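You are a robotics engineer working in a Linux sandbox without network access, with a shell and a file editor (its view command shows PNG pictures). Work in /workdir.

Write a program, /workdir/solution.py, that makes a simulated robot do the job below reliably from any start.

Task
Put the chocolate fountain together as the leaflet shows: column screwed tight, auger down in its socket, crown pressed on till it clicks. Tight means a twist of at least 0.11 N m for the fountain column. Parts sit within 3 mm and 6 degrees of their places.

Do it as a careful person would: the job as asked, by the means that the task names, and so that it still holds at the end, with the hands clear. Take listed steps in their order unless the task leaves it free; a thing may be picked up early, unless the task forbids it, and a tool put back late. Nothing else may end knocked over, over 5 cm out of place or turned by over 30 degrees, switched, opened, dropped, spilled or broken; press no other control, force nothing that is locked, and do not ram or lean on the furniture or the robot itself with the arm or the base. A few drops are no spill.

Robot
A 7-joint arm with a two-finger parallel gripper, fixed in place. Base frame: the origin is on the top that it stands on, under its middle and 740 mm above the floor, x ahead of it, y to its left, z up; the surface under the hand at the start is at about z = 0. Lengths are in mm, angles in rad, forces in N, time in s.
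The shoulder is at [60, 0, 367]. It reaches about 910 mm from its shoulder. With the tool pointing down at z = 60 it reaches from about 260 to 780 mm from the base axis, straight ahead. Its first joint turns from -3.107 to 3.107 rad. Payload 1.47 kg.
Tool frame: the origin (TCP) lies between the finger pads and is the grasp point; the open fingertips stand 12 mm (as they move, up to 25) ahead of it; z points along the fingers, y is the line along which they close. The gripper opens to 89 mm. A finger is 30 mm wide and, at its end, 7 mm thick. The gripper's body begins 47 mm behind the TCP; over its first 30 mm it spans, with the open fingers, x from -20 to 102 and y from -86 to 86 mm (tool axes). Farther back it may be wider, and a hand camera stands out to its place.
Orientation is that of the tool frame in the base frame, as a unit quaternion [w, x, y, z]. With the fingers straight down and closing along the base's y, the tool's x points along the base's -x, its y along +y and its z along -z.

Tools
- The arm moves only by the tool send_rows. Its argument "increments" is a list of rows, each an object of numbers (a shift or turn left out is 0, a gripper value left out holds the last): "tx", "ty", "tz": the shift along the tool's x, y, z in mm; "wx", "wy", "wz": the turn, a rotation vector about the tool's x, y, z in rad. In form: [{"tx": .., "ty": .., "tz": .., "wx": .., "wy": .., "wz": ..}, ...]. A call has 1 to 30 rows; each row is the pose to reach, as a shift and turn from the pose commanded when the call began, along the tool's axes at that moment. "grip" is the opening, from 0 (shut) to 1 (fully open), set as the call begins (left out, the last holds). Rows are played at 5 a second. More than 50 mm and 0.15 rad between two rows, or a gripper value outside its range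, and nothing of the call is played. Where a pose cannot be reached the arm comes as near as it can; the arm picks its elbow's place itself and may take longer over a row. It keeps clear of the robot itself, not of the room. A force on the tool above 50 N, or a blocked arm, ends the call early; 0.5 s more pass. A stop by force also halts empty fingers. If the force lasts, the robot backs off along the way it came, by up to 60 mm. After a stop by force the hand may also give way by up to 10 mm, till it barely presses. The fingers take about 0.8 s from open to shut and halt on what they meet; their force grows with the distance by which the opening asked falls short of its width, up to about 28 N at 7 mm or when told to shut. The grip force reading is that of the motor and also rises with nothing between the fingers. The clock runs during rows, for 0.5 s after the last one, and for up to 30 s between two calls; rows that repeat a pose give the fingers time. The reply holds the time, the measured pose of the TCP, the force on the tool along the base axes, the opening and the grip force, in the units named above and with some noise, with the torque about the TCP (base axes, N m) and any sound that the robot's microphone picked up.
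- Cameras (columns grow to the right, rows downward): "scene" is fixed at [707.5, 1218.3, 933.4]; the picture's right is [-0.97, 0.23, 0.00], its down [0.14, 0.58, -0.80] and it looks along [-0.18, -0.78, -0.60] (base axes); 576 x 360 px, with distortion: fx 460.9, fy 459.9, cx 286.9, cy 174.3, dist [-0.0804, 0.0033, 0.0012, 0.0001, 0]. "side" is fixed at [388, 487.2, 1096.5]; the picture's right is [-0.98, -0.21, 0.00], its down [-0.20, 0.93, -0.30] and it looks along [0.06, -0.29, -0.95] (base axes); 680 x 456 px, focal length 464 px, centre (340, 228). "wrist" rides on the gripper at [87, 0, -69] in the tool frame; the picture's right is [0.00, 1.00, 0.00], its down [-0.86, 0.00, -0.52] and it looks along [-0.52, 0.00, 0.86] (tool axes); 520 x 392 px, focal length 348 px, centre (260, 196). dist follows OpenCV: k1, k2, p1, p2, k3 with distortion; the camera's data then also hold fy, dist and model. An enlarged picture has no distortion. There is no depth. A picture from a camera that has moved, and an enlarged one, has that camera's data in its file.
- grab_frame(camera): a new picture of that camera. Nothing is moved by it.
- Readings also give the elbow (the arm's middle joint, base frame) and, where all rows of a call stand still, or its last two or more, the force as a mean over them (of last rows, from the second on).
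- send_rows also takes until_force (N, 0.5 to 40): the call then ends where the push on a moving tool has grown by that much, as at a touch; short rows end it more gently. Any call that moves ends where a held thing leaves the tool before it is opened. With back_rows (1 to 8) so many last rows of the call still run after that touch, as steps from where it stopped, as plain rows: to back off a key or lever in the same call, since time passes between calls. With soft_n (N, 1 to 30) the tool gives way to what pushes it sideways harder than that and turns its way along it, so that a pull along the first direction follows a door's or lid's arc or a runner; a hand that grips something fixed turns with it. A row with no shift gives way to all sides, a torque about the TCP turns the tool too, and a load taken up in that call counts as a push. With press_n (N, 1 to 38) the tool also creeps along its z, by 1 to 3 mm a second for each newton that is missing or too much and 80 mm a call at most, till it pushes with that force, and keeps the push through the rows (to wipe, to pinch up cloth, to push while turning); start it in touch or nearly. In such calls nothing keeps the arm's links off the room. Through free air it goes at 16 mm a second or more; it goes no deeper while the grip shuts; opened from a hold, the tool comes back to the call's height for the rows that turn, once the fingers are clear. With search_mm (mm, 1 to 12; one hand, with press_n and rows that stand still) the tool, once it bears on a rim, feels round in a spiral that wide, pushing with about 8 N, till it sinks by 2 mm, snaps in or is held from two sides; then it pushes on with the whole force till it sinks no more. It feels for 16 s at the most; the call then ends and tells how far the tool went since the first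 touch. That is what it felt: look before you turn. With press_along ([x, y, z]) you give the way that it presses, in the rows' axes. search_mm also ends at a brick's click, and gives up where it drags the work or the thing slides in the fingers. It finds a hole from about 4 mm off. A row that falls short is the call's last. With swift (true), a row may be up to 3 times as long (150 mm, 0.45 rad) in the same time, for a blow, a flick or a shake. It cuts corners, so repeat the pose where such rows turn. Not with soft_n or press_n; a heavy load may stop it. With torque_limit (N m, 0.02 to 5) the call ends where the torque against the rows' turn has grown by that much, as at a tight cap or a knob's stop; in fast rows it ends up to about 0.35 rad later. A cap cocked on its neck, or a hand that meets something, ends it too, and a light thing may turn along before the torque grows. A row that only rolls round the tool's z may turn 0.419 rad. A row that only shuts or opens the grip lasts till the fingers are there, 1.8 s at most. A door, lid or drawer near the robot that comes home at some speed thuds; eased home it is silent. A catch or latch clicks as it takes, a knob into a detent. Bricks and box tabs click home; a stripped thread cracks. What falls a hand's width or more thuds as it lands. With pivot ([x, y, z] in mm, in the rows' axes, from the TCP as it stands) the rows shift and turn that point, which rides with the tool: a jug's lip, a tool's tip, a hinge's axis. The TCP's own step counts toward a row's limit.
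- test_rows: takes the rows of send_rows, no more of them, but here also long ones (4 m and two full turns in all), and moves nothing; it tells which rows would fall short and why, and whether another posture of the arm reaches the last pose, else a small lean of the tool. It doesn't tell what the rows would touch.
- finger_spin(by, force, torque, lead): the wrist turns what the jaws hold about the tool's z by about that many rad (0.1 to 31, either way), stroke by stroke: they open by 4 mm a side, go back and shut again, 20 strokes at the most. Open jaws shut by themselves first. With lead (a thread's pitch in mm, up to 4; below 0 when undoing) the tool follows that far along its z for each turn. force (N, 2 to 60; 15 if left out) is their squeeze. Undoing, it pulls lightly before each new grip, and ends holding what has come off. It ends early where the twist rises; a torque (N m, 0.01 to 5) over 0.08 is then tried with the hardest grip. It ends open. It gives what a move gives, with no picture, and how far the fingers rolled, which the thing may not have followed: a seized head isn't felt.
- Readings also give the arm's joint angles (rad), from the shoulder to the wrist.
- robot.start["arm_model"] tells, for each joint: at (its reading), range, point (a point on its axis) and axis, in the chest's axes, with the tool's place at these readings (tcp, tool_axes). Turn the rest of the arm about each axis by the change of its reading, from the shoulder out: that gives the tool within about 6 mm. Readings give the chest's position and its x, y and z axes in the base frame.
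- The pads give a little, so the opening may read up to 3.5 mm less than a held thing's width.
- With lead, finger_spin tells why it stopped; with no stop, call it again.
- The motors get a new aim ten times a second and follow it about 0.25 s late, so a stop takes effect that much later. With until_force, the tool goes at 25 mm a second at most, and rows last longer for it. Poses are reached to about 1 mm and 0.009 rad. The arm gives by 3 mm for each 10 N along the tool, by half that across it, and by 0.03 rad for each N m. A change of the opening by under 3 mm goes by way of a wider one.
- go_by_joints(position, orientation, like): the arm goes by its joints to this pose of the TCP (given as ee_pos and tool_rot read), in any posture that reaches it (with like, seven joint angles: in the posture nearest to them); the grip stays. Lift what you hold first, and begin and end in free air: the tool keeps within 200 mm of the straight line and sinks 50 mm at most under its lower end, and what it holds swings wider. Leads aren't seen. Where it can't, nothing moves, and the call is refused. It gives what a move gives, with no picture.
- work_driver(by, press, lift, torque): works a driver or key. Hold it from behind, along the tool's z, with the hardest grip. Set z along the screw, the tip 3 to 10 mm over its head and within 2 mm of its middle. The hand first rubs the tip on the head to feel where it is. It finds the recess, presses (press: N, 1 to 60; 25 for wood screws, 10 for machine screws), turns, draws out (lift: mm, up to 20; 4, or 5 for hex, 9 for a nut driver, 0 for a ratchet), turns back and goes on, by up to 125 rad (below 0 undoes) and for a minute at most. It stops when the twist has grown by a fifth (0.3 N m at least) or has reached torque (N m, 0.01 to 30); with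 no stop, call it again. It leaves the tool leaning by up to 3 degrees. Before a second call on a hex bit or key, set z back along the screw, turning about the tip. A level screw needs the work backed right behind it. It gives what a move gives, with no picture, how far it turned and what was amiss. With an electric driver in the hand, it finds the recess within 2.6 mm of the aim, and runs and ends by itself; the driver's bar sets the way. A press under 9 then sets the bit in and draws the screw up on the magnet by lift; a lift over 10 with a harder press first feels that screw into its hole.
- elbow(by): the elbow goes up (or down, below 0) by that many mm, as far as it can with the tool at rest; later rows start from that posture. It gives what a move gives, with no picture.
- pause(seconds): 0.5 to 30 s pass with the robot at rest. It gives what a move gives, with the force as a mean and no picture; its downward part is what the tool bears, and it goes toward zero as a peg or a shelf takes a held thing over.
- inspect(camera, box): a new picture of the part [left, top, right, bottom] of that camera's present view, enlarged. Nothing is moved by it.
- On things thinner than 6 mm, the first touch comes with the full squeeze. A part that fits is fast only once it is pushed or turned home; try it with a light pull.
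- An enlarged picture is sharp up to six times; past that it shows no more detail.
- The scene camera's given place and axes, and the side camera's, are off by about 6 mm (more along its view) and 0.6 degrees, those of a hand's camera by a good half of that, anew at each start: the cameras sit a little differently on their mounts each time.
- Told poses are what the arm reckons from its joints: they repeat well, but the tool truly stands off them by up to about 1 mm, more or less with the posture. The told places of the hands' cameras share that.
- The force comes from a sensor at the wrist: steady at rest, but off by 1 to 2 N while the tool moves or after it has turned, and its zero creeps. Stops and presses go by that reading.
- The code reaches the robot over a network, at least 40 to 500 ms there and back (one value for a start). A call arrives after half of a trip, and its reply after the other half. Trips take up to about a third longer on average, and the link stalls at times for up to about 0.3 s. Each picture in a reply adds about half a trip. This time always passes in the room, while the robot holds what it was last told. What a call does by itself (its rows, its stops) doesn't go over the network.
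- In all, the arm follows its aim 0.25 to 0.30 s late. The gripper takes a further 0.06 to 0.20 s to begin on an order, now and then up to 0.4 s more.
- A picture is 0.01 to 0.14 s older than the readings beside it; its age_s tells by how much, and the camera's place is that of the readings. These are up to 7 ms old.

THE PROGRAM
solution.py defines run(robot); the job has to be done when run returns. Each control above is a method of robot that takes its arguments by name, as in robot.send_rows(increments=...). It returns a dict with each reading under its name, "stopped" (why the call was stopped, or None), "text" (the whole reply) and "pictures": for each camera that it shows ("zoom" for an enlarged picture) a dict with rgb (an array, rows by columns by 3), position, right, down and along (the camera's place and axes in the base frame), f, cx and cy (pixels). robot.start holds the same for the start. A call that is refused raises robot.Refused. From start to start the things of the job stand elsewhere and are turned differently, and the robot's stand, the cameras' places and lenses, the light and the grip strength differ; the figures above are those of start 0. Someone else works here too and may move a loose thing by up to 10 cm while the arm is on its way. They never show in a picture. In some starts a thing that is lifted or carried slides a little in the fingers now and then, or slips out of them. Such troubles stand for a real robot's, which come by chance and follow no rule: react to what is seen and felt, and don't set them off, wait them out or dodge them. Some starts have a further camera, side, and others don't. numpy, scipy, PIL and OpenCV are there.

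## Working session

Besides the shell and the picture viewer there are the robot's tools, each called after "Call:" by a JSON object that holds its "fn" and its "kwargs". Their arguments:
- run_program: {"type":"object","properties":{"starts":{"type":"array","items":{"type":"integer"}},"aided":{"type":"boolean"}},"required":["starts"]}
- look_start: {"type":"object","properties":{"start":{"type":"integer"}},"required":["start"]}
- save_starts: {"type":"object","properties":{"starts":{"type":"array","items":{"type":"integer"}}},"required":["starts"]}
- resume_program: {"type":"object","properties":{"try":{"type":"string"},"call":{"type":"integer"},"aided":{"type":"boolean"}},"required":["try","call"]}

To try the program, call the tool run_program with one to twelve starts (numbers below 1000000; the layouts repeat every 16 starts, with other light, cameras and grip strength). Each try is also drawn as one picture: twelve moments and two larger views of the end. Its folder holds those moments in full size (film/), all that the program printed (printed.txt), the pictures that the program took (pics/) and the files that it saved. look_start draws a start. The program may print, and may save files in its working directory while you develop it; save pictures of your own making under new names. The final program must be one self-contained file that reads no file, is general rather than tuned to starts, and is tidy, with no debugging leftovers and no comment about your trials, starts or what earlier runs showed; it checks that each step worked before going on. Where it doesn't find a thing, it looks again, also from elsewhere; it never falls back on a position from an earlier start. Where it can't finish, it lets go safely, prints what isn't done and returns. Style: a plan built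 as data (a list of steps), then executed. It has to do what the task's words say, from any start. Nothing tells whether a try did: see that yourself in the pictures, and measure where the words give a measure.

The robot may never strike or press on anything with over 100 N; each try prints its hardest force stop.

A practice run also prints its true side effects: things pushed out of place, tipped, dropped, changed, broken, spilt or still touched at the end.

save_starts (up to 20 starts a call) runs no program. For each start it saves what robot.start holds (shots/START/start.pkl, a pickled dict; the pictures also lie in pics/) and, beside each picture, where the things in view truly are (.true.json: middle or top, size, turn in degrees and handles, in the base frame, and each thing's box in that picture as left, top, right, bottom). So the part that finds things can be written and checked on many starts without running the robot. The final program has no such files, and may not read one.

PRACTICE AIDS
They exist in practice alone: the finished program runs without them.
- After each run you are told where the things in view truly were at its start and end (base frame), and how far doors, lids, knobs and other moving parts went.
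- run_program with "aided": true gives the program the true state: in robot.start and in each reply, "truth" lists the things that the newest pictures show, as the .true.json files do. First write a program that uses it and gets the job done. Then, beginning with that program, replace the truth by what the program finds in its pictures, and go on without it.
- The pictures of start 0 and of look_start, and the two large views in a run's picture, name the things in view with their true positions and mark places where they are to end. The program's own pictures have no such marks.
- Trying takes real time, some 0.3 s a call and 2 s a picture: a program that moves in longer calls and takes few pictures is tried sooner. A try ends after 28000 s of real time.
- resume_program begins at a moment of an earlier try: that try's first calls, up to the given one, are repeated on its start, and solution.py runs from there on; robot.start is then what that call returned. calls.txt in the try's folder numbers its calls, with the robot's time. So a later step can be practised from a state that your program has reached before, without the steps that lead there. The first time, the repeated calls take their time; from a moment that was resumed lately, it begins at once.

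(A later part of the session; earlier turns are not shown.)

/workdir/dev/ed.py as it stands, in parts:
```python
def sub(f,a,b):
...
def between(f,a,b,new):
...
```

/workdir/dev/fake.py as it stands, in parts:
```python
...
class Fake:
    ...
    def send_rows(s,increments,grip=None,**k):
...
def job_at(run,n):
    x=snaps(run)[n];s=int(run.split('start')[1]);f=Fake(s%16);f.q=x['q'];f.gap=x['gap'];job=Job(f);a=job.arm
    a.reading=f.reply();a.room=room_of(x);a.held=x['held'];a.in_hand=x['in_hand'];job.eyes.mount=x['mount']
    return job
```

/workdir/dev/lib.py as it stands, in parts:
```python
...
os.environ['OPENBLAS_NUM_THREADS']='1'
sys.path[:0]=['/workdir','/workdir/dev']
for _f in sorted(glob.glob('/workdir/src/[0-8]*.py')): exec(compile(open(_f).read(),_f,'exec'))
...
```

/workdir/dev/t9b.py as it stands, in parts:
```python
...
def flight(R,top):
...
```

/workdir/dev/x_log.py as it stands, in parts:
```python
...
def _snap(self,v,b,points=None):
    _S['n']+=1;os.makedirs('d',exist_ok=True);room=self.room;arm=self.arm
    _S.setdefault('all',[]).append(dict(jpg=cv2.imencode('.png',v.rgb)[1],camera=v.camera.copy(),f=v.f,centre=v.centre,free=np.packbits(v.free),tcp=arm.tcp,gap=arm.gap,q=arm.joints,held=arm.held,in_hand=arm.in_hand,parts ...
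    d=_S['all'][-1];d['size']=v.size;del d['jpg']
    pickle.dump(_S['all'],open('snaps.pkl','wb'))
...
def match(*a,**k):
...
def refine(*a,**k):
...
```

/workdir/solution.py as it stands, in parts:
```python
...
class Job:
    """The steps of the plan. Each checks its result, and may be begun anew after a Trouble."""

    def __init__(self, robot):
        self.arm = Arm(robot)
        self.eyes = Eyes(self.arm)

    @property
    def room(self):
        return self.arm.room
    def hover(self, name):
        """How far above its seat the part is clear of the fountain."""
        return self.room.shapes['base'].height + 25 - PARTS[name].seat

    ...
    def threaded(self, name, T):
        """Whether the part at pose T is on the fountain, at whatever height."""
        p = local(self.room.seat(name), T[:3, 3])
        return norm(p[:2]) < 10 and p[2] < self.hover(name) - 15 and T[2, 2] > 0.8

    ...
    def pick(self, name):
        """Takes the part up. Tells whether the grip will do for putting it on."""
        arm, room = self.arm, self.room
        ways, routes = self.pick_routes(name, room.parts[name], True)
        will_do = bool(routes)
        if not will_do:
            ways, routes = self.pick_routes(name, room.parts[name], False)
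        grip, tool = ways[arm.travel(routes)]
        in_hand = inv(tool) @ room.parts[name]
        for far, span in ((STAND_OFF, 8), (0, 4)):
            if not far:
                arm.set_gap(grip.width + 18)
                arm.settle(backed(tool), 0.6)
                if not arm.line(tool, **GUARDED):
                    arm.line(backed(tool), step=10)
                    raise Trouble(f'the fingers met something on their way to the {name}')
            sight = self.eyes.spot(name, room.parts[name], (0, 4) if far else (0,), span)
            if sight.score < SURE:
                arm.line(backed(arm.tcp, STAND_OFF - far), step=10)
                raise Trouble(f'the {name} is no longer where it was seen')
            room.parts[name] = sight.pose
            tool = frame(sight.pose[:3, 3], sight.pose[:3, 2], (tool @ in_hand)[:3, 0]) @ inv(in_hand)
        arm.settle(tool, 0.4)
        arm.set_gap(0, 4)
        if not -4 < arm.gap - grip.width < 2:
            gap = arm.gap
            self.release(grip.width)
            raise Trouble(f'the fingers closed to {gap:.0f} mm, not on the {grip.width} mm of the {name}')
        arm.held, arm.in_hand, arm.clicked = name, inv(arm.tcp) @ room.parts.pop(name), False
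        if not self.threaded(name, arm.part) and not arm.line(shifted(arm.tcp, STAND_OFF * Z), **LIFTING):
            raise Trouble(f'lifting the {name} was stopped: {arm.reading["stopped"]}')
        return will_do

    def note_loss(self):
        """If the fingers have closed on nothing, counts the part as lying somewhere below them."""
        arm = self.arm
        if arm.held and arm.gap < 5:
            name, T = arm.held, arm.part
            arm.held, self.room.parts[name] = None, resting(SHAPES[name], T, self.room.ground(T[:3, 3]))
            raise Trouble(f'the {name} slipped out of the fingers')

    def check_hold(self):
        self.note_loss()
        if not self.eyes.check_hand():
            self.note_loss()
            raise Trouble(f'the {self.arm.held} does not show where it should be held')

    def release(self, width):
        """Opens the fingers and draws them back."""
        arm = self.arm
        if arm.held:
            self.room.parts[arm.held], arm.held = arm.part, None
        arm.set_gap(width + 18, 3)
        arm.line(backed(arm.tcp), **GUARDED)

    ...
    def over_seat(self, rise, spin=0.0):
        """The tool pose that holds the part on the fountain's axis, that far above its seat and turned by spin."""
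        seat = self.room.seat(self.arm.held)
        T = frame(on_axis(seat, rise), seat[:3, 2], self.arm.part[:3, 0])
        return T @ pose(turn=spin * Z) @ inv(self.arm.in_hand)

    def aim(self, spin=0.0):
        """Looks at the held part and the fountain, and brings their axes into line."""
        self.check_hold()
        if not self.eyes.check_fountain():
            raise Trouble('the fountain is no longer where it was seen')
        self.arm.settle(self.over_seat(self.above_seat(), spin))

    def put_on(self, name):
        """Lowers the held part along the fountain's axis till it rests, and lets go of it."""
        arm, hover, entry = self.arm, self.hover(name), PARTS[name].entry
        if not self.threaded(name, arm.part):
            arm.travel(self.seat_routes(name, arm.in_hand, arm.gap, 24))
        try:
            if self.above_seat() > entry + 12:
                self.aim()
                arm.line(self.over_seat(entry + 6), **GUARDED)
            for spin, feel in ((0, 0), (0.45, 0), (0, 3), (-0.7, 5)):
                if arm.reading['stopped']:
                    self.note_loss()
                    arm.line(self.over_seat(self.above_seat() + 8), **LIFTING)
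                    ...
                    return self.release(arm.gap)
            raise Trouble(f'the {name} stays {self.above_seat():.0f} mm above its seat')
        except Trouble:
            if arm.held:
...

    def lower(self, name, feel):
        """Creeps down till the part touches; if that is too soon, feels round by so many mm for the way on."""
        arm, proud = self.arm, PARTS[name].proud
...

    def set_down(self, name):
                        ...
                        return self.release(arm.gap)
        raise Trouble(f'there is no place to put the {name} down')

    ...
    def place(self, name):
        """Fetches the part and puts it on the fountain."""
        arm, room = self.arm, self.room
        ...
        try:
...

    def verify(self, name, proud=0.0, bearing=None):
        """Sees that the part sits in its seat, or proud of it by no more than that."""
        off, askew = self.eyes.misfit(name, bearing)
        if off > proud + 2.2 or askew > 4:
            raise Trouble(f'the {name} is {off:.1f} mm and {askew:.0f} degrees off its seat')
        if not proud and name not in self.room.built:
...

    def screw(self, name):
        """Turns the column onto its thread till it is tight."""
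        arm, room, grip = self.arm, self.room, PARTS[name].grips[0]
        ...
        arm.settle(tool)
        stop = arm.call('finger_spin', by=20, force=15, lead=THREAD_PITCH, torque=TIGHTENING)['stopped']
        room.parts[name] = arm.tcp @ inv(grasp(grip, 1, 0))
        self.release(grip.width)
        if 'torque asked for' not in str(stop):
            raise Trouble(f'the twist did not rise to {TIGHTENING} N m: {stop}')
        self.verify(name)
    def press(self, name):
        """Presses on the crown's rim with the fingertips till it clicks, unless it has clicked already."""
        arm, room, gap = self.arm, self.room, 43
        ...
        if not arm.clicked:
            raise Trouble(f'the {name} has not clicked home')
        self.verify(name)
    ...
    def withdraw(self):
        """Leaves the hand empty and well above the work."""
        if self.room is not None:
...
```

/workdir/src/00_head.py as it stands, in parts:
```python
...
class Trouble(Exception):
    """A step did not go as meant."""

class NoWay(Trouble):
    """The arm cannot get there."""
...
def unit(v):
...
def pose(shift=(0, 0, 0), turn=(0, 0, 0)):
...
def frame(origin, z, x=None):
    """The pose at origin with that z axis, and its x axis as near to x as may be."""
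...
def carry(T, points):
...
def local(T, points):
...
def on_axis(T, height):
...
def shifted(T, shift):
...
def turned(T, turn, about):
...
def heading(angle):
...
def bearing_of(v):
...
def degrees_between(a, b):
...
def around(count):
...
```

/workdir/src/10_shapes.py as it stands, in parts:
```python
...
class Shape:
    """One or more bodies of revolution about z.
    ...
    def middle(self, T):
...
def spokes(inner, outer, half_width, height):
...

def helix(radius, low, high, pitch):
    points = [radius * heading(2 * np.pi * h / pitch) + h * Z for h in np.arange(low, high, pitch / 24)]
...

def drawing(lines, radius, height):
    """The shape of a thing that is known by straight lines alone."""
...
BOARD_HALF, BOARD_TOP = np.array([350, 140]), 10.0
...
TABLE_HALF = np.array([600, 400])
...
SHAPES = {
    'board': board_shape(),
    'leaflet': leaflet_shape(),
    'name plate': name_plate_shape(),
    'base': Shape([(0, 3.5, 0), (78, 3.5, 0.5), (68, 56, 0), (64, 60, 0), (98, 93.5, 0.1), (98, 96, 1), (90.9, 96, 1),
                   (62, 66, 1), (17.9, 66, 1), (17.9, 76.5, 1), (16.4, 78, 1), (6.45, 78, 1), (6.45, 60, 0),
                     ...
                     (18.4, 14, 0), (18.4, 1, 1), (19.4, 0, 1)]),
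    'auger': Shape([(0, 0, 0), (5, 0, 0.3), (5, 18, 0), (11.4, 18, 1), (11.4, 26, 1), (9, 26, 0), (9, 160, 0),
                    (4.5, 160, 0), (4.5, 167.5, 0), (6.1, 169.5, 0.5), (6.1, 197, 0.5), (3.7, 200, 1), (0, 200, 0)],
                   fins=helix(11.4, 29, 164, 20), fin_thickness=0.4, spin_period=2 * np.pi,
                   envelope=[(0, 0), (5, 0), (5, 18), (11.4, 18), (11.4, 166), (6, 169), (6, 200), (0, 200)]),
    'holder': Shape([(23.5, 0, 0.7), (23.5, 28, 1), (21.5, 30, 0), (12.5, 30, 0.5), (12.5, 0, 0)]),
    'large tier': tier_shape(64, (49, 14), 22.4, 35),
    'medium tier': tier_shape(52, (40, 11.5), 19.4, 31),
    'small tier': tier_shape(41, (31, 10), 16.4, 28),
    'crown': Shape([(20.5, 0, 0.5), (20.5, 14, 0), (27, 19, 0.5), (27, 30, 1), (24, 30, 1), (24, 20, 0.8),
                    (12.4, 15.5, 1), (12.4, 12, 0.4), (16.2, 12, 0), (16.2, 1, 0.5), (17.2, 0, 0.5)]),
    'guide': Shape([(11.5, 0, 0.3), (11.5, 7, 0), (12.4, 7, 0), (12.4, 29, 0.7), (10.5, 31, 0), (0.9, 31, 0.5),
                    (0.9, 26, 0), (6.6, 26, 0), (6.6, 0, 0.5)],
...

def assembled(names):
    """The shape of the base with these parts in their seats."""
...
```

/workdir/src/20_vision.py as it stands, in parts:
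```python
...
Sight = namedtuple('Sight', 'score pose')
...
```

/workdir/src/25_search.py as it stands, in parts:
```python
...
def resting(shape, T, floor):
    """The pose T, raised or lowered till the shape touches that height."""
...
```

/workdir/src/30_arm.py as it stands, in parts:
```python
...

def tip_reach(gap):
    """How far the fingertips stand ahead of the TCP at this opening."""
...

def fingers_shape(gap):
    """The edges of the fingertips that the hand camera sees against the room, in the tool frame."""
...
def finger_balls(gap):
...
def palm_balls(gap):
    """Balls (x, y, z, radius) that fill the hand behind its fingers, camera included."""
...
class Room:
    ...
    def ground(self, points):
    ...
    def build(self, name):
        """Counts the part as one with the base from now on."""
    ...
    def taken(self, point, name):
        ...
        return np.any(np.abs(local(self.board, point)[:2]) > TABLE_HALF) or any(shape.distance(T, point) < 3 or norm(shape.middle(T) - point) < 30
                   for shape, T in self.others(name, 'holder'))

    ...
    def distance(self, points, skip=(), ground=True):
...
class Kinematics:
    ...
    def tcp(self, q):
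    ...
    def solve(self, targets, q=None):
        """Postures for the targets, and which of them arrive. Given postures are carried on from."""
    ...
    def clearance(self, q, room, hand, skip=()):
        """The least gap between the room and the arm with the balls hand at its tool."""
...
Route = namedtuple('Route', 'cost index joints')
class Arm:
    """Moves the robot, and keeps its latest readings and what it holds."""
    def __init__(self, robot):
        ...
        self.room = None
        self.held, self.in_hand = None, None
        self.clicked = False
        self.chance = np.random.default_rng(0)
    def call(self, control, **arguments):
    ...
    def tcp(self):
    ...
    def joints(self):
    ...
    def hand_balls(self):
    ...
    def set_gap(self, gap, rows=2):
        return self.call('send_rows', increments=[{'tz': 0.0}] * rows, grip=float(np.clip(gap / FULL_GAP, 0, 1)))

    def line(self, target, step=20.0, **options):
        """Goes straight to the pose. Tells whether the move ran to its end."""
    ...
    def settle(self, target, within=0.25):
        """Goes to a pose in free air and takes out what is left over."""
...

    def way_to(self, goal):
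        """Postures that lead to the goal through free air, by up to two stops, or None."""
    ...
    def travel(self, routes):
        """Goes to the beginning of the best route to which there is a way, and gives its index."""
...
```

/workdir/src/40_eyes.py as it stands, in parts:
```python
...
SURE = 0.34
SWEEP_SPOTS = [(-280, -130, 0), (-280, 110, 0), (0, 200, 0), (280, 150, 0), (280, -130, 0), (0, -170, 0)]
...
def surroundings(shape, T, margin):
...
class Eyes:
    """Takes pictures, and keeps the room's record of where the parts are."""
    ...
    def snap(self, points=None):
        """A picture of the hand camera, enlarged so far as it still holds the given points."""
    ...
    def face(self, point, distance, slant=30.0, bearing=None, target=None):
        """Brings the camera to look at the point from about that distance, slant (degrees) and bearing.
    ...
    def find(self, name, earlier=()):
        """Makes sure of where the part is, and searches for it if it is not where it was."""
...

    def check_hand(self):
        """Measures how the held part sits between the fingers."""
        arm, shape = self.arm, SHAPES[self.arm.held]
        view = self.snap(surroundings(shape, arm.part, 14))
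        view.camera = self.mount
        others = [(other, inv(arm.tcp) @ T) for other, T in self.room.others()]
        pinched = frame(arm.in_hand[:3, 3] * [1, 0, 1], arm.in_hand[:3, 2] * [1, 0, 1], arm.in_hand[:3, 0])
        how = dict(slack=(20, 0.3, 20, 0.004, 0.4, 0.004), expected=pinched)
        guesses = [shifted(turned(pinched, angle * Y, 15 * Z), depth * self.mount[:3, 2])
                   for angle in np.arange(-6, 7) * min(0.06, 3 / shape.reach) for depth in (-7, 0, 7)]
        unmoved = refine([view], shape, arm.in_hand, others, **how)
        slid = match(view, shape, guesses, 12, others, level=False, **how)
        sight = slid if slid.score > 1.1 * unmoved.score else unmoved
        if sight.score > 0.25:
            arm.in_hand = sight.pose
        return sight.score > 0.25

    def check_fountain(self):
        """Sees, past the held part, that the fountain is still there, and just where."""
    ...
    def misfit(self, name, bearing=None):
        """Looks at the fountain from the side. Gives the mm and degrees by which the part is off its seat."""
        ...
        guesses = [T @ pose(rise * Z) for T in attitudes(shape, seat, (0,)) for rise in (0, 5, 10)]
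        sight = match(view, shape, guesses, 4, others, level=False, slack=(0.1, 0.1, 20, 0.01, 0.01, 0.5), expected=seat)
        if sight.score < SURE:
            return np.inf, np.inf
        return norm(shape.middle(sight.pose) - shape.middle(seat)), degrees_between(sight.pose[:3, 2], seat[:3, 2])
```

View /workdir/v/a.png

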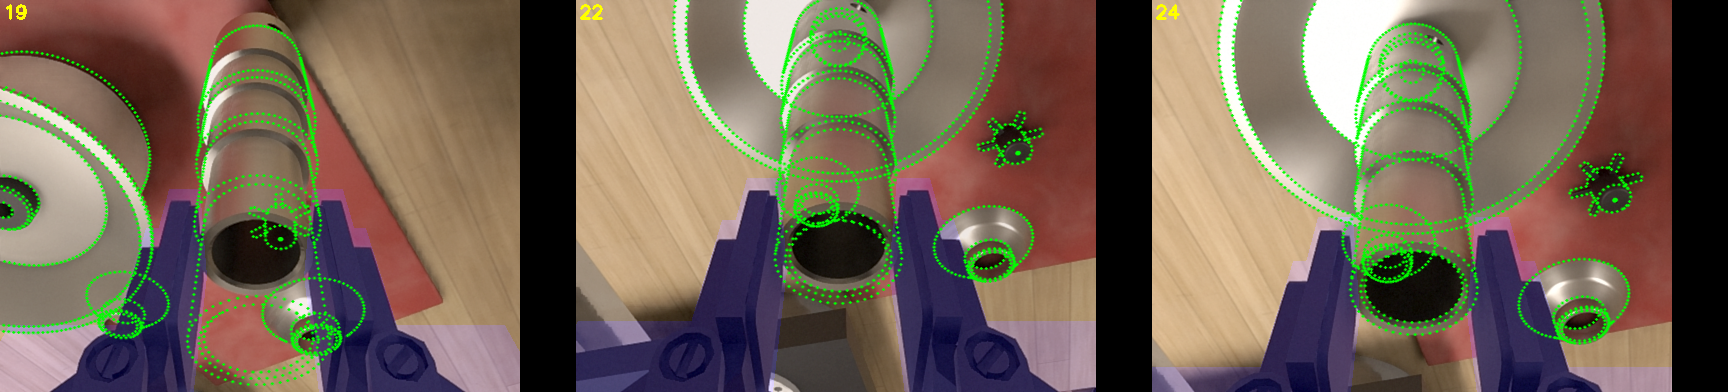

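```bash
cd /workdir && python3 - <<'E'
import sys;sys.path[:0]=['/workdir/dev']
from ed import *
between('src/10_shapes.py',"def helix(","def drawing",'''def flight(radius, top, pitch, turns):
    """The rim of the auger's flight. Its upper end tells how the auger is turned, so it counts manifold."""
    points = [radius * heading(2 * np.pi * t) + (top + pitch * t) * Z for t in np.linspace(-turns, 0, 163)]
    return list(zip(points, points[1:])) + 8 * [(points[-1] - 0.5 * X, (6, 0, top + 0.5))]


''')
between('src/10_shapes.py',"    'auger': Shape(","    'holder'","""    'auger': Shape([(0, 0, 0), (5, 0, 0.3), (5, 18, 0), (11.4, 18, 1), (11.4, 26, 1), (9, 26, 0), (9, 160, 0),
                    (4.5, 160, 0), (4.5, 167.5, 0), (6.25, 169.5, 0.5), (6.25, 196.5, 0.5), (4, 200, 1), (0, 200, 0)],
                   fins=flight(11.4, 166.5, 20, 6.75), fin_thickness=-0.4, spin_period=2 * np.pi,
                   envelope=[(0, 0), (5, 0), (5, 18), (11.4, 18), (11.4, 166), (6, 169), (6, 200), (0, 200)]),
""")
between('src/10_shapes.py',"    'guide': Shape(","def assembled",'''    'guide': Shape([(11.1, 0, 0.3), (11.1, 7, 0), (12.3, 7, 0), (12.3, 28.4, 0.7), (10.5, 31, 0), (0.75, 31, 0.5),
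                    (0.75, 26, 0), (6.6, 26, 0), (6.6, 0, 0.5)],
                   fins=spokes(12.4, 27.7, 2.8, 9), fin_thickness=2.1, spin_period=np.pi / 3,
                   envelope=[(0, 0), (11, 0), (11, 7), (28, 7), (28, 11), (12.3, 11), (12.3, 30), (0, 31)]),
}


# ---------------------------------------------------------------- how the parts are held and where they go

# A grip: the tool's pose in the part's frame, the part's width there, how far the fingers open
# for it, and how awkward it is. It may be turned about the part's axis at will.
Grip = namedtuple('Grip', 'tool width opening cost')

# A part: the height of its seat on the base; how far above the seat it enters its close fit, and how far
# above it it comes to rest by its own weight; by how many degrees it may stand askew, at what tilts it lies
# when fallen, and from what tilts it rights itself; and its grips.
Part = namedtuple('Part', 'seat entry proud tilts fallen rights grips')


def tip_reach(gap):
    """How far the fingertips stand ahead of the TCP at this opening."""
    return np.sqrt(55 ** 2 - (gap / 2 - 9) ** 2) - 30


def across(*rows):
    """Grips across the part, with the camera on either side.

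    A row: the tool's lean from the part's axis (degrees), how far beside the axis and at what height
    of the part the pads' leading corner lies, the width, and the cost.
    """
    grips = []
    for lean, beside, height, width, cost in rows:
        for side in (1, -1) if lean else (1,):
            corner = pose((-side * beside, 0, height), (np.pi - side * np.radians(lean)) * Y)
            grips.append(Grip(corner @ pose((-15 * side, 0, -tip_reach(width))), width, width + 18, cost))
    return grips


def pinches(name):
    """Grips on the thin rim of a tier."""
    (rim, _), (r, h) = SHAPES[name].start[:2]
    slope = unit(np.array([r - rim, 0, h]))
    return [Grip(frame((rim - 1.5) * X + (0.26 * rim - tip_reach(3)) * slope, slope, side * Y), 3, 12, 3)
            for side in (1, -1)]


PARTS = {
    'base': Part(0, 0, 0, (0, 5), (), (), []),
    'column': Part(66, 12, 5.7, (0, 4), (94,), (0,), across(
        (0, 15, 131, 32, 0), (20, 11, 130, 32, 0.4), (45, 6, 98, 38, 1), (55, 5, 66, 44, 0.9), (70, -2, 66, 44, 1),
        (85, -9, 66, 44, 1.3), (120, -13, 30, 50, 2), (140, -13, 30, 50, 2.5), (140, -13, 15, 50, 3.5))),
    'auger': Part(60, 153, 0, (0, 3), (90,), (), across(
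        (0, 15, 172, 12, 0), (20, 10, 172, 12, 0.5), (40, 5, 172, 12, 1.2), (60, 6, 172, 12, 2),
        (80, -1, 172, 12, 2.5))),
    'large tier': Part(108.3, 33, 0, (0, 8, 17, 27, 38), (180,), (0, 35, 62), across(
        (45, 1, 23.5, 53, 0), (38, 2, 23.5, 53, 0.5), (55, 0, 23.5, 53, 0.7), (0, 15, 24, 53, 1)
    ) + pinches('large tier')),
    'medium tier': Part(144.2, 33, 0, (0, 9, 18, 28, 39), (180,), (0, 35, 62), across(
        (30, 5, 19.5, 47, 0), (42, 2, 19.5, 47, 0.2), (55, 0, 19.5, 47, 0.9), (0, 15, 20, 47, 1)
    ) + pinches('medium tier')),
    'small tier': Part(179.2, 40, 0, (0, 11, 23, 36), (180,), (0, 35, 60), across(
        (0, 15, 17.5, 41, 0), (20, 8, 16.5, 41, 0.3), (40, 2, 16.5, 41, 0.8)
    ) + pinches('small tier')),
    'crown': Part(219, 12, 1, (0, 14, 28, 42), (72, 180), (0, 35), across(
        (0, 15, 10, 54, 0), (20, 8, 10, 54, 0.3), (40, 2, 10, 54, 0.8), (60, 0, 10, 54, 1.5), (85, -6, 9, 54, 2),
        (115, -12, 9, 54, 2.5), (135, -14, 10, 54, 3))),
    'guide': Part(242, 18, 0, (0, 13, 26, 40), (128, 180), (0, 35, 55), across(
        (0, 15, 14, 25, 0), (20, 8, 13, 25, 0.3), (40, 2, 13, 25, 0.8), (55, 0, 13, 25, 1.5), (75, -2, 13, 25, 2),
        (95, -8, -5, 54.5, 2.5), (120, -13, 0, 54.5, 3))),
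}


''')
between('src/30_arm.py',"def tip_reach","def fingers_shape","")
sub('src/30_arm.py',"        self.held, self.in_hand = None, None\n","        self.held, self.grip, self.in_hand = None, None, None\n")
sub('src/30_arm.py',"    def way_to(self, goal):",'''    def rise(self, far):
        """Goes straight up by that much, or as far as there is room."""
        hand, q, top = self.hand_balls(), self.joints[None], None
        margin = min(self.model.clearance(q, self.room, hand)[0] - 3, 30)
        for up in np.arange(20, far, 20):
            T = shifted(self.tcp, up * Z)
            q, ok = self.model.solve(T[None], q)
            if not ok[0] or self.model.clearance(q, self.room, hand)[0] < margin:
                break
            top = T
        if top is not None and not self.line(top):
            raise Trouble(f'the arm was stopped: {self.reading["stopped"]}')

    def way_to(self, goal):''')
between('src/40_eyes.py',"    def check_hand(self):","    def check_fountain",'''    def check_hand(self):
        """Measures how the held part sits between the fingers, where it may have sunk or swung."""
        arm, shape = self.arm, SHAPES[self.arm.held]
        view = self.snap(np.r_[surroundings(shape, arm.part, 10), surroundings(shape, shifted(arm.part, -20 * Z), 5)])
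        view.camera = self.mount
        others = [(other, inv(arm.tcp) @ T) for other, T in self.room.others()]
        how = dict(slack=(20, 1, 20, 0.02, 0.4, 0.02))
        pads, down, notch = (tip_reach(arm.gap) - 6) * Z, -arm.tcp[2, :3], 4 / shape.reach
        guesses = [shifted(turned(arm.in_hand, angle * Y, pads), sunk * down * [1, 0, 1])
                   for angle in np.arange(-8, 9) * notch for sunk in range(0, 37, 4)]
        unmoved = refine([view], shape, arm.in_hand, others, **how)
        slid = match(view, shape, guesses, 4, others, level=False, keep=10, **how)
        sight = slid if slid.score > 1.05 * unmoved.score else unmoved
        if sight.score > SURE:
            arm.in_hand = sight.pose
        return sight.score > SURE

''')
sub('src/40_eyes.py',"level=False, slack=(0.1, 0.1, 20, 0.01, 0.01, 0.5), expected=seat)","level=False, slack=(0.3, 0.3, 20, 0.03, 0.03, 0.5))")
sub('src/40_eyes.py',"            return np.inf, np.inf\n","            raise Trouble(f'the {name} does not show in its seat')\n")
E
cat > src/50_job.py <<'E'
# ---------------------------------------------------------------- handling the parts

STAND_OFF = 70.0
CREEP = dict(step=1.5, until_force=4)
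GUARDED = dict(step=5, until_force=5)
LIFTING = dict(step=5, until_force=12)
THREAD_PITCH, TIGHTENING = 3.0, 0.25


def tool_poses(T, grip, count=24):
    """The tool's poses for that grip on a part at pose T, all round the part's axis."""
    return [T @ pose(turn=spin * Z) @ grip.tool for spin in around(count)]


def grip_balls(grip):
    return np.r_[finger_balls(grip.width), finger_balls(grip.opening), palm_balls(grip.opening)]


def backed(tool, far=STAND_OFF):
    return tool @ pose(-far * Z)


class Job:
    """The steps of the plan. Each checks its result, and may be begun anew after a Trouble."""

    def __init__(self, robot):
        self.arm = Arm(robot)
        self.eyes = Eyes(self.arm)

    @property
    def room(self):
        return self.arm.room

    def hover(self, name):
        """How far above its seat the part is clear of the fountain."""
        return self.room.shapes['base'].height + 25 - PARTS[name].seat

    def threaded(self, name, T):
        """Whether the part at pose T is on the fountain, at whatever height."""
        p = local(self.room.seat(name), T[:3, 3])
        return norm(p[:2]) < 10 and p[2] < self.hover(name) - 15 and T[2, 2] > 0.8

    def seat_routes(self, name, grip):
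        """Routes from above that bring the part to its seat; a six-sided one best in line with the base."""
        seat = self.room.seat(name)
        paths = [[shifted(T, rise * seat[:3, 2]) for rise in np.linspace(self.hover(name), 0, 4)] + [backed(T)]
                 for T in tool_poses(seat, grip)]
        out_of_line = np.abs(np.sin(3 * around(len(paths)))) * bool(SHAPES[name].spin_period)
        return self.arm.routes(paths, grip_balls(grip), 1.5, 3 * out_of_line)

    def pick_routes(self, name, T, to_seat):
        """Ways to take the part at pose T, as grips and tool poses, and their routes.

        to_seat: only grips with which the part can be put on.
        """
        ways, routes = [], []
        for grip in PARTS[name].grips:
            tools = tool_poses(T, grip, 12 if name == 'guide' else 24)
            paths = [[backed(G), backed(G, STAND_OFF / 2), G, shifted(G, STAND_OFF * Z)] for G in tools]
            found = self.arm.routes(paths, grip_balls(grip), 2, grip.cost, skip=(name,))
            onward = [route.cost for route in self.seat_routes(name, grip)[:1]] if found and to_seat else [0]
            routes += [Route(cost + more, len(ways) + index, joints) for cost, index, joints in found for more in onward]
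            ways += [(grip, G) for G in tools]
        return ways, sorted(routes, key=lambda route: route.cost)

    def pick(self, name):
        """Takes the part up. Tells whether the grip will do for putting it on."""
        arm, room = self.arm, self.room
        ways, routes = self.pick_routes(name, room.parts[name], True)
        will_do = bool(routes)
        if not will_do:
            ways, routes = self.pick_routes(name, room.parts[name], False)
        arm.grip, tool = ways[arm.travel(routes)]
        tool = self.follow(name, tool, 8)
        self.approach(name, tool)
        try:
            arm.settle(self.follow(name, tool, 4), 0.4)
            arm.set_gap(0, 4)
            if not -4 < arm.gap - arm.grip.width < 2:
                raise Trouble(f'the fingers closed to {arm.gap:.0f} mm, not on the {arm.grip.width} mm of the {name}')
        except Trouble:
            self.release()
            raise
        arm.held, arm.in_hand, arm.clicked = name, inv(arm.tcp) @ room.parts.pop(name), False
        if not self.threaded(name, arm.part) and not arm.line(shifted(arm.tcp, 45 * Z), **LIFTING):
            raise Trouble(f'lifting the {name} was stopped: {arm.reading["stopped"]}')
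        return will_do

    def follow(self, name, tool, span):
        """Looks at the part again, and moves the tool pose along with what has changed."""
        before = self.room.parts[name]
        score, T = self.eyes.spot(name, before, (0, 4), span)
        if score < SURE:
            raise Trouble(f'the {name} is no longer where it was seen')
        self.room.parts[name] = T
        return frame(T[:3, 3], T[:3, 2], before[:3, 0]) @ inv(before) @ tool

    def approach(self, name, tool):
        self.arm.set_gap(self.arm.grip.opening)
        self.arm.settle(backed(tool), 0.6)
        if not self.arm.line(tool, **GUARDED):
            self.arm.line(backed(tool), step=10)
            raise Trouble(f'the fingers met something on their way to the {name}')

    def release(self):
        """Opens the fingers and draws them back."""
        arm = self.arm
        if arm.held:
            self.room.parts[arm.held], arm.held = arm.part, None
        arm.set_gap(arm.grip.opening, 3)
        arm.line(backed(arm.tcp), **GUARDED)

    def note_loss(self):
        """If the fingers have closed on nothing, counts the part as having fallen straight down."""
        arm, name = self.arm, self.arm.held
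        if name and arm.gap < 0.15 * arm.grip.width:
            T, seat = arm.part, self.room.seat(name)
            fallen = resting(SHAPES[name], T, self.room.ground(T[:3, 3]))
            arm.held, self.room.parts[name] = None, seat if norm(local(seat, T[:3, 3])[:2]) < 15 else fallen
            raise Trouble(f'the {name} slipped out of the fingers')

    def check_hold(self):
        seen = self.eyes.check_hand()
        self.note_loss()
        if not seen:
            raise BadHold(f'the {self.arm.held} does not show where it should be held')

    def above_seat(self):
        return local(self.room.seat(self.arm.held), self.arm.part[:3, 3])[2]

    def over_seat(self, rise, spin=0.0):
        """The tool pose that holds the part on the fountain's axis, that far above its seat and turned by spin."""
        seat = self.room.seat(self.arm.held)
        T = frame(on_axis(seat, rise), seat[:3, 2], self.arm.part[:3, 0])
        return T @ pose(turn=spin * Z) @ inv(self.arm.in_hand)

    def aim(self, spin=0.0):
        """Looks at the fountain and the held part, and brings their axes into line."""
        if not self.eyes.check_fountain():
            raise BadHold('the fountain is no longer where it was seen')
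        self.check_hold()
        self.arm.settle(self.over_seat(self.above_seat(), spin))

    def lower(self, name, feel):
        """Creeps down till the part touches; if that is too soon, feels round by so many mm for the way on."""
        arm, part = self.arm, PARTS[name]
        stages = [rise for rise in (part.entry + 4, part.entry + 1, part.proud - 5) if rise < self.above_seat() - 1]
        touched = not all(arm.line(self.over_seat(rise), **CREEP) for rise in stages)
        self.note_loss()
        if feel and self.above_seat() > part.proud + 2.5:
            down = -self.room.parts['base'][:3, 2] @ arm.tcp[:3, :3]
            arm.call('send_rows', increments=[{'tz': 0.0}] * 3, press_n=5, press_along=down.tolist(), search_mm=feel)
        return touched and self.above_seat() < part.proud + 2.5

    def put_on(self, name):
        """Lowers the held part along the fountain's axis till it rests, and lets go of it."""
        arm, hover, entry = self.arm, self.hover(name), PARTS[name].entry
        if not self.threaded(name, arm.part):
            arm.rise(hover + 20 - self.above_seat())
            arm.travel(self.seat_routes(name, arm.grip._replace(tool=inv(arm.in_hand))))
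        try:
            if self.above_seat() > entry + 12:
                self.aim()
                arm.line(self.over_seat(entry + 8), **GUARDED)
            for spin, feel in ((0, 0), (0, 3), (0.45, 3), (-0.7, 5)):
                self.note_loss()
                if arm.reading['stopped']:
                    arm.line(self.over_seat(self.above_seat() + 8), **LIFTING)
                self.aim(spin * (name == 'auger'))
                if self.lower(name, feel):
                    return self.release()
            raise Trouble(f'the {name} stays {self.above_seat():.0f} mm above its seat')
        except Trouble:
            if arm.held:
                arm.line(shifted(arm.tcp, (hover - self.above_seat()) * self.room.parts['base'][:3, 2]), **LIFTING)
            raise

    def free_spots(self, reach):
        """Spots on the bench with room for a thing of that reach, and how unhandy each is."""
        room = self.room
        spots = room.spots(40)
        b = np.abs(local(room.board, spots)[:, :2])
        free = np.minimum(room.distance(spots + 20 * Z, ground=False), room.distance(spots + 90 * Z, ground=False))
        costs = (1.5 * (np.abs((b - BOARD_HALF).max(1)) < reach + 10) + 100 / np.clip(free, 1, 120)
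                 + np.abs(norm(spots, axis=1) - 500) / 250 + norm(spots - self.arm.tcp[:3, 3], axis=1) / 600)
        usable = np.flatnonzero((free > reach + 15) & np.all(b < TABLE_HALF - 100, axis=1))
        return [(spots[i], costs[i]) for i in usable[np.argsort(costs[usable])][:40]]

    def set_down(self):
        """Puts the held part on a free spot from which it can be taken up better: upright, if the grip allows."""
        arm, name, shape = self.arm, self.arm.held, SHAPES[self.arm.held]
        hinge = unit(np.cross(arm.in_hand[2, :3], -Z) + 1e-3 * arm.in_hand[1, :3])
        for tilt in PARTS[name].rights + PARTS[name].fallen:
            places, costs = [], []
            for (spot, cost), spin in product(self.free_spots(shape.reach), around(12)):
                T = pose(spot, spin * Z) @ pose(turn=np.radians(tilt) * hinge)
                places.append(resting(shape, shifted(T, spot - shape.middle(T)), self.room.ground(spot)))
                costs.append(cost)
            tools = [T @ inv(arm.in_hand) for T in places]
            paths = [[shifted(G, STAND_OFF * Z), G, backed(G)] for G in tools]
            for route in arm.routes(paths, grip_balls(arm.grip), 1.5, np.array(costs))[:20]:
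                if tilt in PARTS[name].rights or self.pick_routes(name, places[route.index], tilt < 150)[1]:
                    with suppress(NoWay):
                        arm.travel([route])
                        if arm.line(shifted(tools[route.index], 10 * Z), **GUARDED):
                            arm.line(shifted(tools[route.index], -8 * Z), **CREEP)
                        return self.release()
        raise Trouble(f'there is no place to put the {name} down')

    def verify(self, name, proud=0.0, bearing=None):
        """Sees that the part sits in its seat, or proud of it by no more than that."""
        off, askew = self.eyes.misfit(name, bearing)
        if off > proud + 2.2 or askew > 4:
            raise Trouble(f'the {name} is {off:.1f} mm and {askew:.0f} degrees off its seat')
        if not proud and name not in self.room.built:
            self.room.build(name)

    def survey(self):
        self.eyes.survey()

    def place(self, name):
        """Fetches the part and puts it on the fountain."""
        arm, room, proud = self.arm, self.room, PARTS[name].proud
        self.note_loss()
        try:
            if not arm.held:
                self.eyes.find(name)
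                if norm(local(room.seat(name), room.parts[name][:3, 3])) < proud + 5:
                    with suppress(Trouble):
                        return self.verify(name, proud)
                if not self.pick(name):
                    self.check_hold()
                    raise BadHold(f'the {name} has to be put down and gripped anew')
            self.check_hold()
            self.put_on(name)
        except (BadHold, NoWay):
            if arm.held:
                self.set_down()
                self.eyes.find('base')
            raise
        self.verify(name, proud)

    def reach_over(self, name, grip):
        """Brings the fingers down along the fountain's axis to the part that stands on it."""
        arm, room = self.arm, self.room
        rise = local(room.seat(name), room.parts[name][:3, 3])[2]
        room.parts[name] = room.seat(name) @ pose(rise * Z)
        arm.grip, tools = grip, tool_poses(room.parts[name], grip)
        tool = tools[arm.travel(arm.routes([[backed(G), G] for G in tools], grip_balls(grip), 2, skip=(name,)))]
        try:
            tool = shifted(tool, self.follow(name, tool, 8)[:3, 3] - tool[:3, 3])
        except Trouble:
            self.eyes.find('base')
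            raise
        self.approach(name, tool)
        arm.settle(tool)

    def screw(self, name):
        """Turns the column onto its thread till it is tight."""
        self.reach_over(name, PARTS[name].grips[0])
        before = self.arm.tcp[2, 3]
        stop = self.arm.call('finger_spin', by=20, force=15, lead=THREAD_PITCH, torque=TIGHTENING)['stopped']
        self.room.parts[name] = shifted(self.room.parts[name], (self.arm.tcp[2, 3] - before) * Z)
        self.release()
        if 'torque asked for' not in str(stop):
            raise Trouble(f'the twist did not rise to {TIGHTENING} N m: {stop}')
        self.verify(name)

    def press(self, name):
        """Presses on the crown's rim with the fingertips till it clicks, unless it has clicked already."""
        arm = self.arm
        if not arm.clicked:
            self.reach_over(name, across((0, 15, SHAPES[name].height + 5, 44, 0))[0]._replace(opening=44))
            above = arm.tcp
            for force in (7, 14, 25):
                if not arm.clicked:
                    arm.line(backed(above, -8 - force / 3), step=1, until_force=force)
                    arm.line(above, step=5)
            self.release()
        if not arm.clicked:
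            raise Trouble(f'the {name} has not clicked home')
        self.verify(name)

    def check(self):
        """Looks at the finished fountain from another side."""
        bearing = bearing_of(self.arm.tcp[:3, 3] - self.room.parts['base'][:3, 3]) + 1.5
        for name in self.room.built[3:]:
            self.verify(name, bearing=bearing)

    def withdraw(self):
        """Leaves the hand empty and well above the work."""
        if self.room is not None:
            self.note_loss()
            if self.arm.held:
                self.set_down()
            self.eyes.face(carry(self.room.board, SWEEP_SPOTS[-1]), 520, 0)


E
python3 - <<'E'
import sys;sys.path[:0]=['/workdir/dev']
from ed import *
sub('src/00_head.py','''class NoWay(Trouble):''','''class BadHold(Trouble):
    """The held part had better be put down."""


class NoWay(Trouble):''')
sub('dev/x_log.py',"held=arm.held,","held=arm.held,grip=arm.grip and tuple(arm.grip),")
sub('dev/fake.py',"job.eyes.mount=x['mount']","job.eyes.mount=x['mount'];a.grip=x.get('grip') and Grip(*x['grip'])")
E
cat > dev/t14.py <<'E'
from fake import *
# offline planning: fallen parts at random places
rng=np.random.default_rng(int(sys.argv[1]))
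order=['column','auger','large tier','medium tier','small tier','crown','guide']
for name in order:
  for tilt in PARTS[name].fallen:
    out=[]
    for k in range(5):
        job=job_at('025_start14',16);a=job.arm;room=a.room
        for n in order[:order.index(name)]: room.build(n)
        room.parts.pop(name);sh=SHAPES[name]
        while 1:
            p=carry(room.board,(rng.uniform(-330,330),rng.uniform(-200,120),0))
            if room.distance(p[None]+30*Z,ground=False)[0]>sh.reach: break
        T=pose(turn=rng.uniform(0,7)*Z)@pose(turn=np.radians(tilt)*X);T=resting(sh,shifted(T,p-sh.middle(T)),room.ground(p));room.parts[name]=T
        job.eyes.spot=lambda n,T,*a:Sight(1,T);o=''
        t=time.time()
        try:
            for it in range(3):
                a.robot.send_rows0=Fake.send_rows
                def sr(increments,grip=None,**k): a.robot.width=a.grip.width if a.grip else 0;return Fake.send_rows(a.robot,increments,grip)
                a.robot.send_rows=sr
                w=job.pick(name);o+=f'g{degrees_between(a.grip.tool[:3,2],-Z):.0f} '
                if w:
                    a.rise(job.hover(name)+20-job.above_seat());a.travel(job.seat_routes(name,a.grip._replace(tool=inv(a.in_hand))));o+='OK';break
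                job.set_down();T=room.parts[name];tl=degrees_between(T[:3,2],Z);o+=f'd{tl:.0f} '
                if tl<65: room.parts[name]=resting(sh,pose(T[:3,3]),room.ground(T[:3,3]))
        except Trouble as e: o+='FAIL '+str(e)[9:20]+str(local(room.board,p)[:2].round())
        out.append(o+f' {time.time()-t:.0f}s')
    print(name,tilt,' | '.join(out),flush=True)
E
python3 dev/t14.py 0 > /tmp/a & python3 dev/t14.py 1; wait; cat /tmp/a; dev/build.sh dev/x_log.py
```

```text
column 94 g70 OK 1s | g85 OK 1s | g70 OK 1s | g55 OK 1s | g55 OK 1s
auger 90 FAIL no free way[  77. -190.] 0s | FAIL no free way[  75. -188.] 0s | g60 OK 0s | FAIL no free way[-307. -189.] 0s | FAIL no free way[-314. -197.] 0s
large tier 180 g133 d62 g45 OK 1s | g133 d62 g45 OK 1s | g133 d62 g45 OK 1s | g133 d62 g45 OK 1s | g133 d62 g45 OK 1s
medium tier 180 g134 d62 g30 OK 1s | g134 d62 g30 OK 1s | g134 d62 g30 OK 1s | g134 d62 g30 OK 2s | g134 d62 g30 OK 2s
small tier 180 g135 d60 g0 OK 1s | g135 d60 g0 OK 1s | g135 d60 g0 OK 1s | g135 d60 g0 OK 1s | g135 d60 g0 OK 1s
crown 72 g60 OK 1s | g40 OK 1s | g60 OK 1s | g60 OK 0s | g60 OK 0s
crown 180 FAIL no free way[-172.  -94.] 0s | FAIL no free way[ 121. -132.] 0s | FAIL no free way[-254. -160.] 0s | FAIL no free way[212.  65.] 0s | FAIL no free way[168.   5.] 0s
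guide 128 FAIL no free way[118. -98.] 0s | g120 d55 g0 OK 1s | g120 d180 FAIL no free way[  92. -126.] 5s | g120 d55 g0 OK 1s | g120 d55 g0 OK 2s
guide 180 g120 d180 FAIL no free way[-251. -131.] 5s | g120 d180 FAIL no free way[251. -93.] 5s | g120 d180 FAIL no free way[ 189. -182.] 5s | g120 d180 FAIL no free way[215.  -3.] 5s | g120 d180 FAIL no free way[ -86. -158.] 5s
column 94 g55 OK 1s | g70 OK 1s | g70 OK 1s | g55 OK 1s | g70 OK 1s
auger 90 g80 d90 FAIL no free way[134. 102.] 1s | FAIL no free way[143.  88.] 0s | g60 OK 0s | FAIL no free way[-280. -197.] 0s | g60 OK 1s
large tier 180 g133 d62 g45 OK 1s | g133 d62 g45 OK 2s | g133 d62 g45 OK 1s | g133 d62 g45 OK 2s | g133 d62 g45 OK 2s
medium tier 180 g134 d62 g30 OK 1s | g134 d62 g30 OK 1s | g134 d62 g30 OK 1s | g134 d62 g30 OK 1s | g134 d62 g30 OK 1s
small tier 180 g135 d60 g0 OK 1s | g135 d60 g0 OK 1s | g135 d60 g0 OK 2s | g135 d60 g0 OK 1s | g135 d60 g0 OK 1s
crown 72 FAIL no free way[-114.  -17.] 0s | g85 OK 0s | g85 OK 0s | FAIL no free way[-62.  78.] 0s | g60 OK 1s
crown 180 FAIL no free way[  95. -132.] 0s | FAIL no free way[-247.   91.] 0s | FAIL no free way[211.  87.] 0s | FAIL no free way[-309. -142.] 0s | FAIL no free way[-320.  -19.] 0s
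guide 128 g120 d180 FAIL no free way[176. -47.] 5s | FAIL no free way[-136.  -54.] 0s | g95 d35 g0 OK 1s | FAIL no free way[-327.   13.] 0s | FAIL no free way[-330.    2.] 0s
guide 180 FAIL no free way[  85. -120.] 0s | g120 d180 FAIL no free way[252. -24.] 5s | g120 d180 FAIL no free way[220.  45.] 5s | FAIL no free way[-314.   11.] 0s | g120 d180 FAIL no free way[260.  75.] 5s
```

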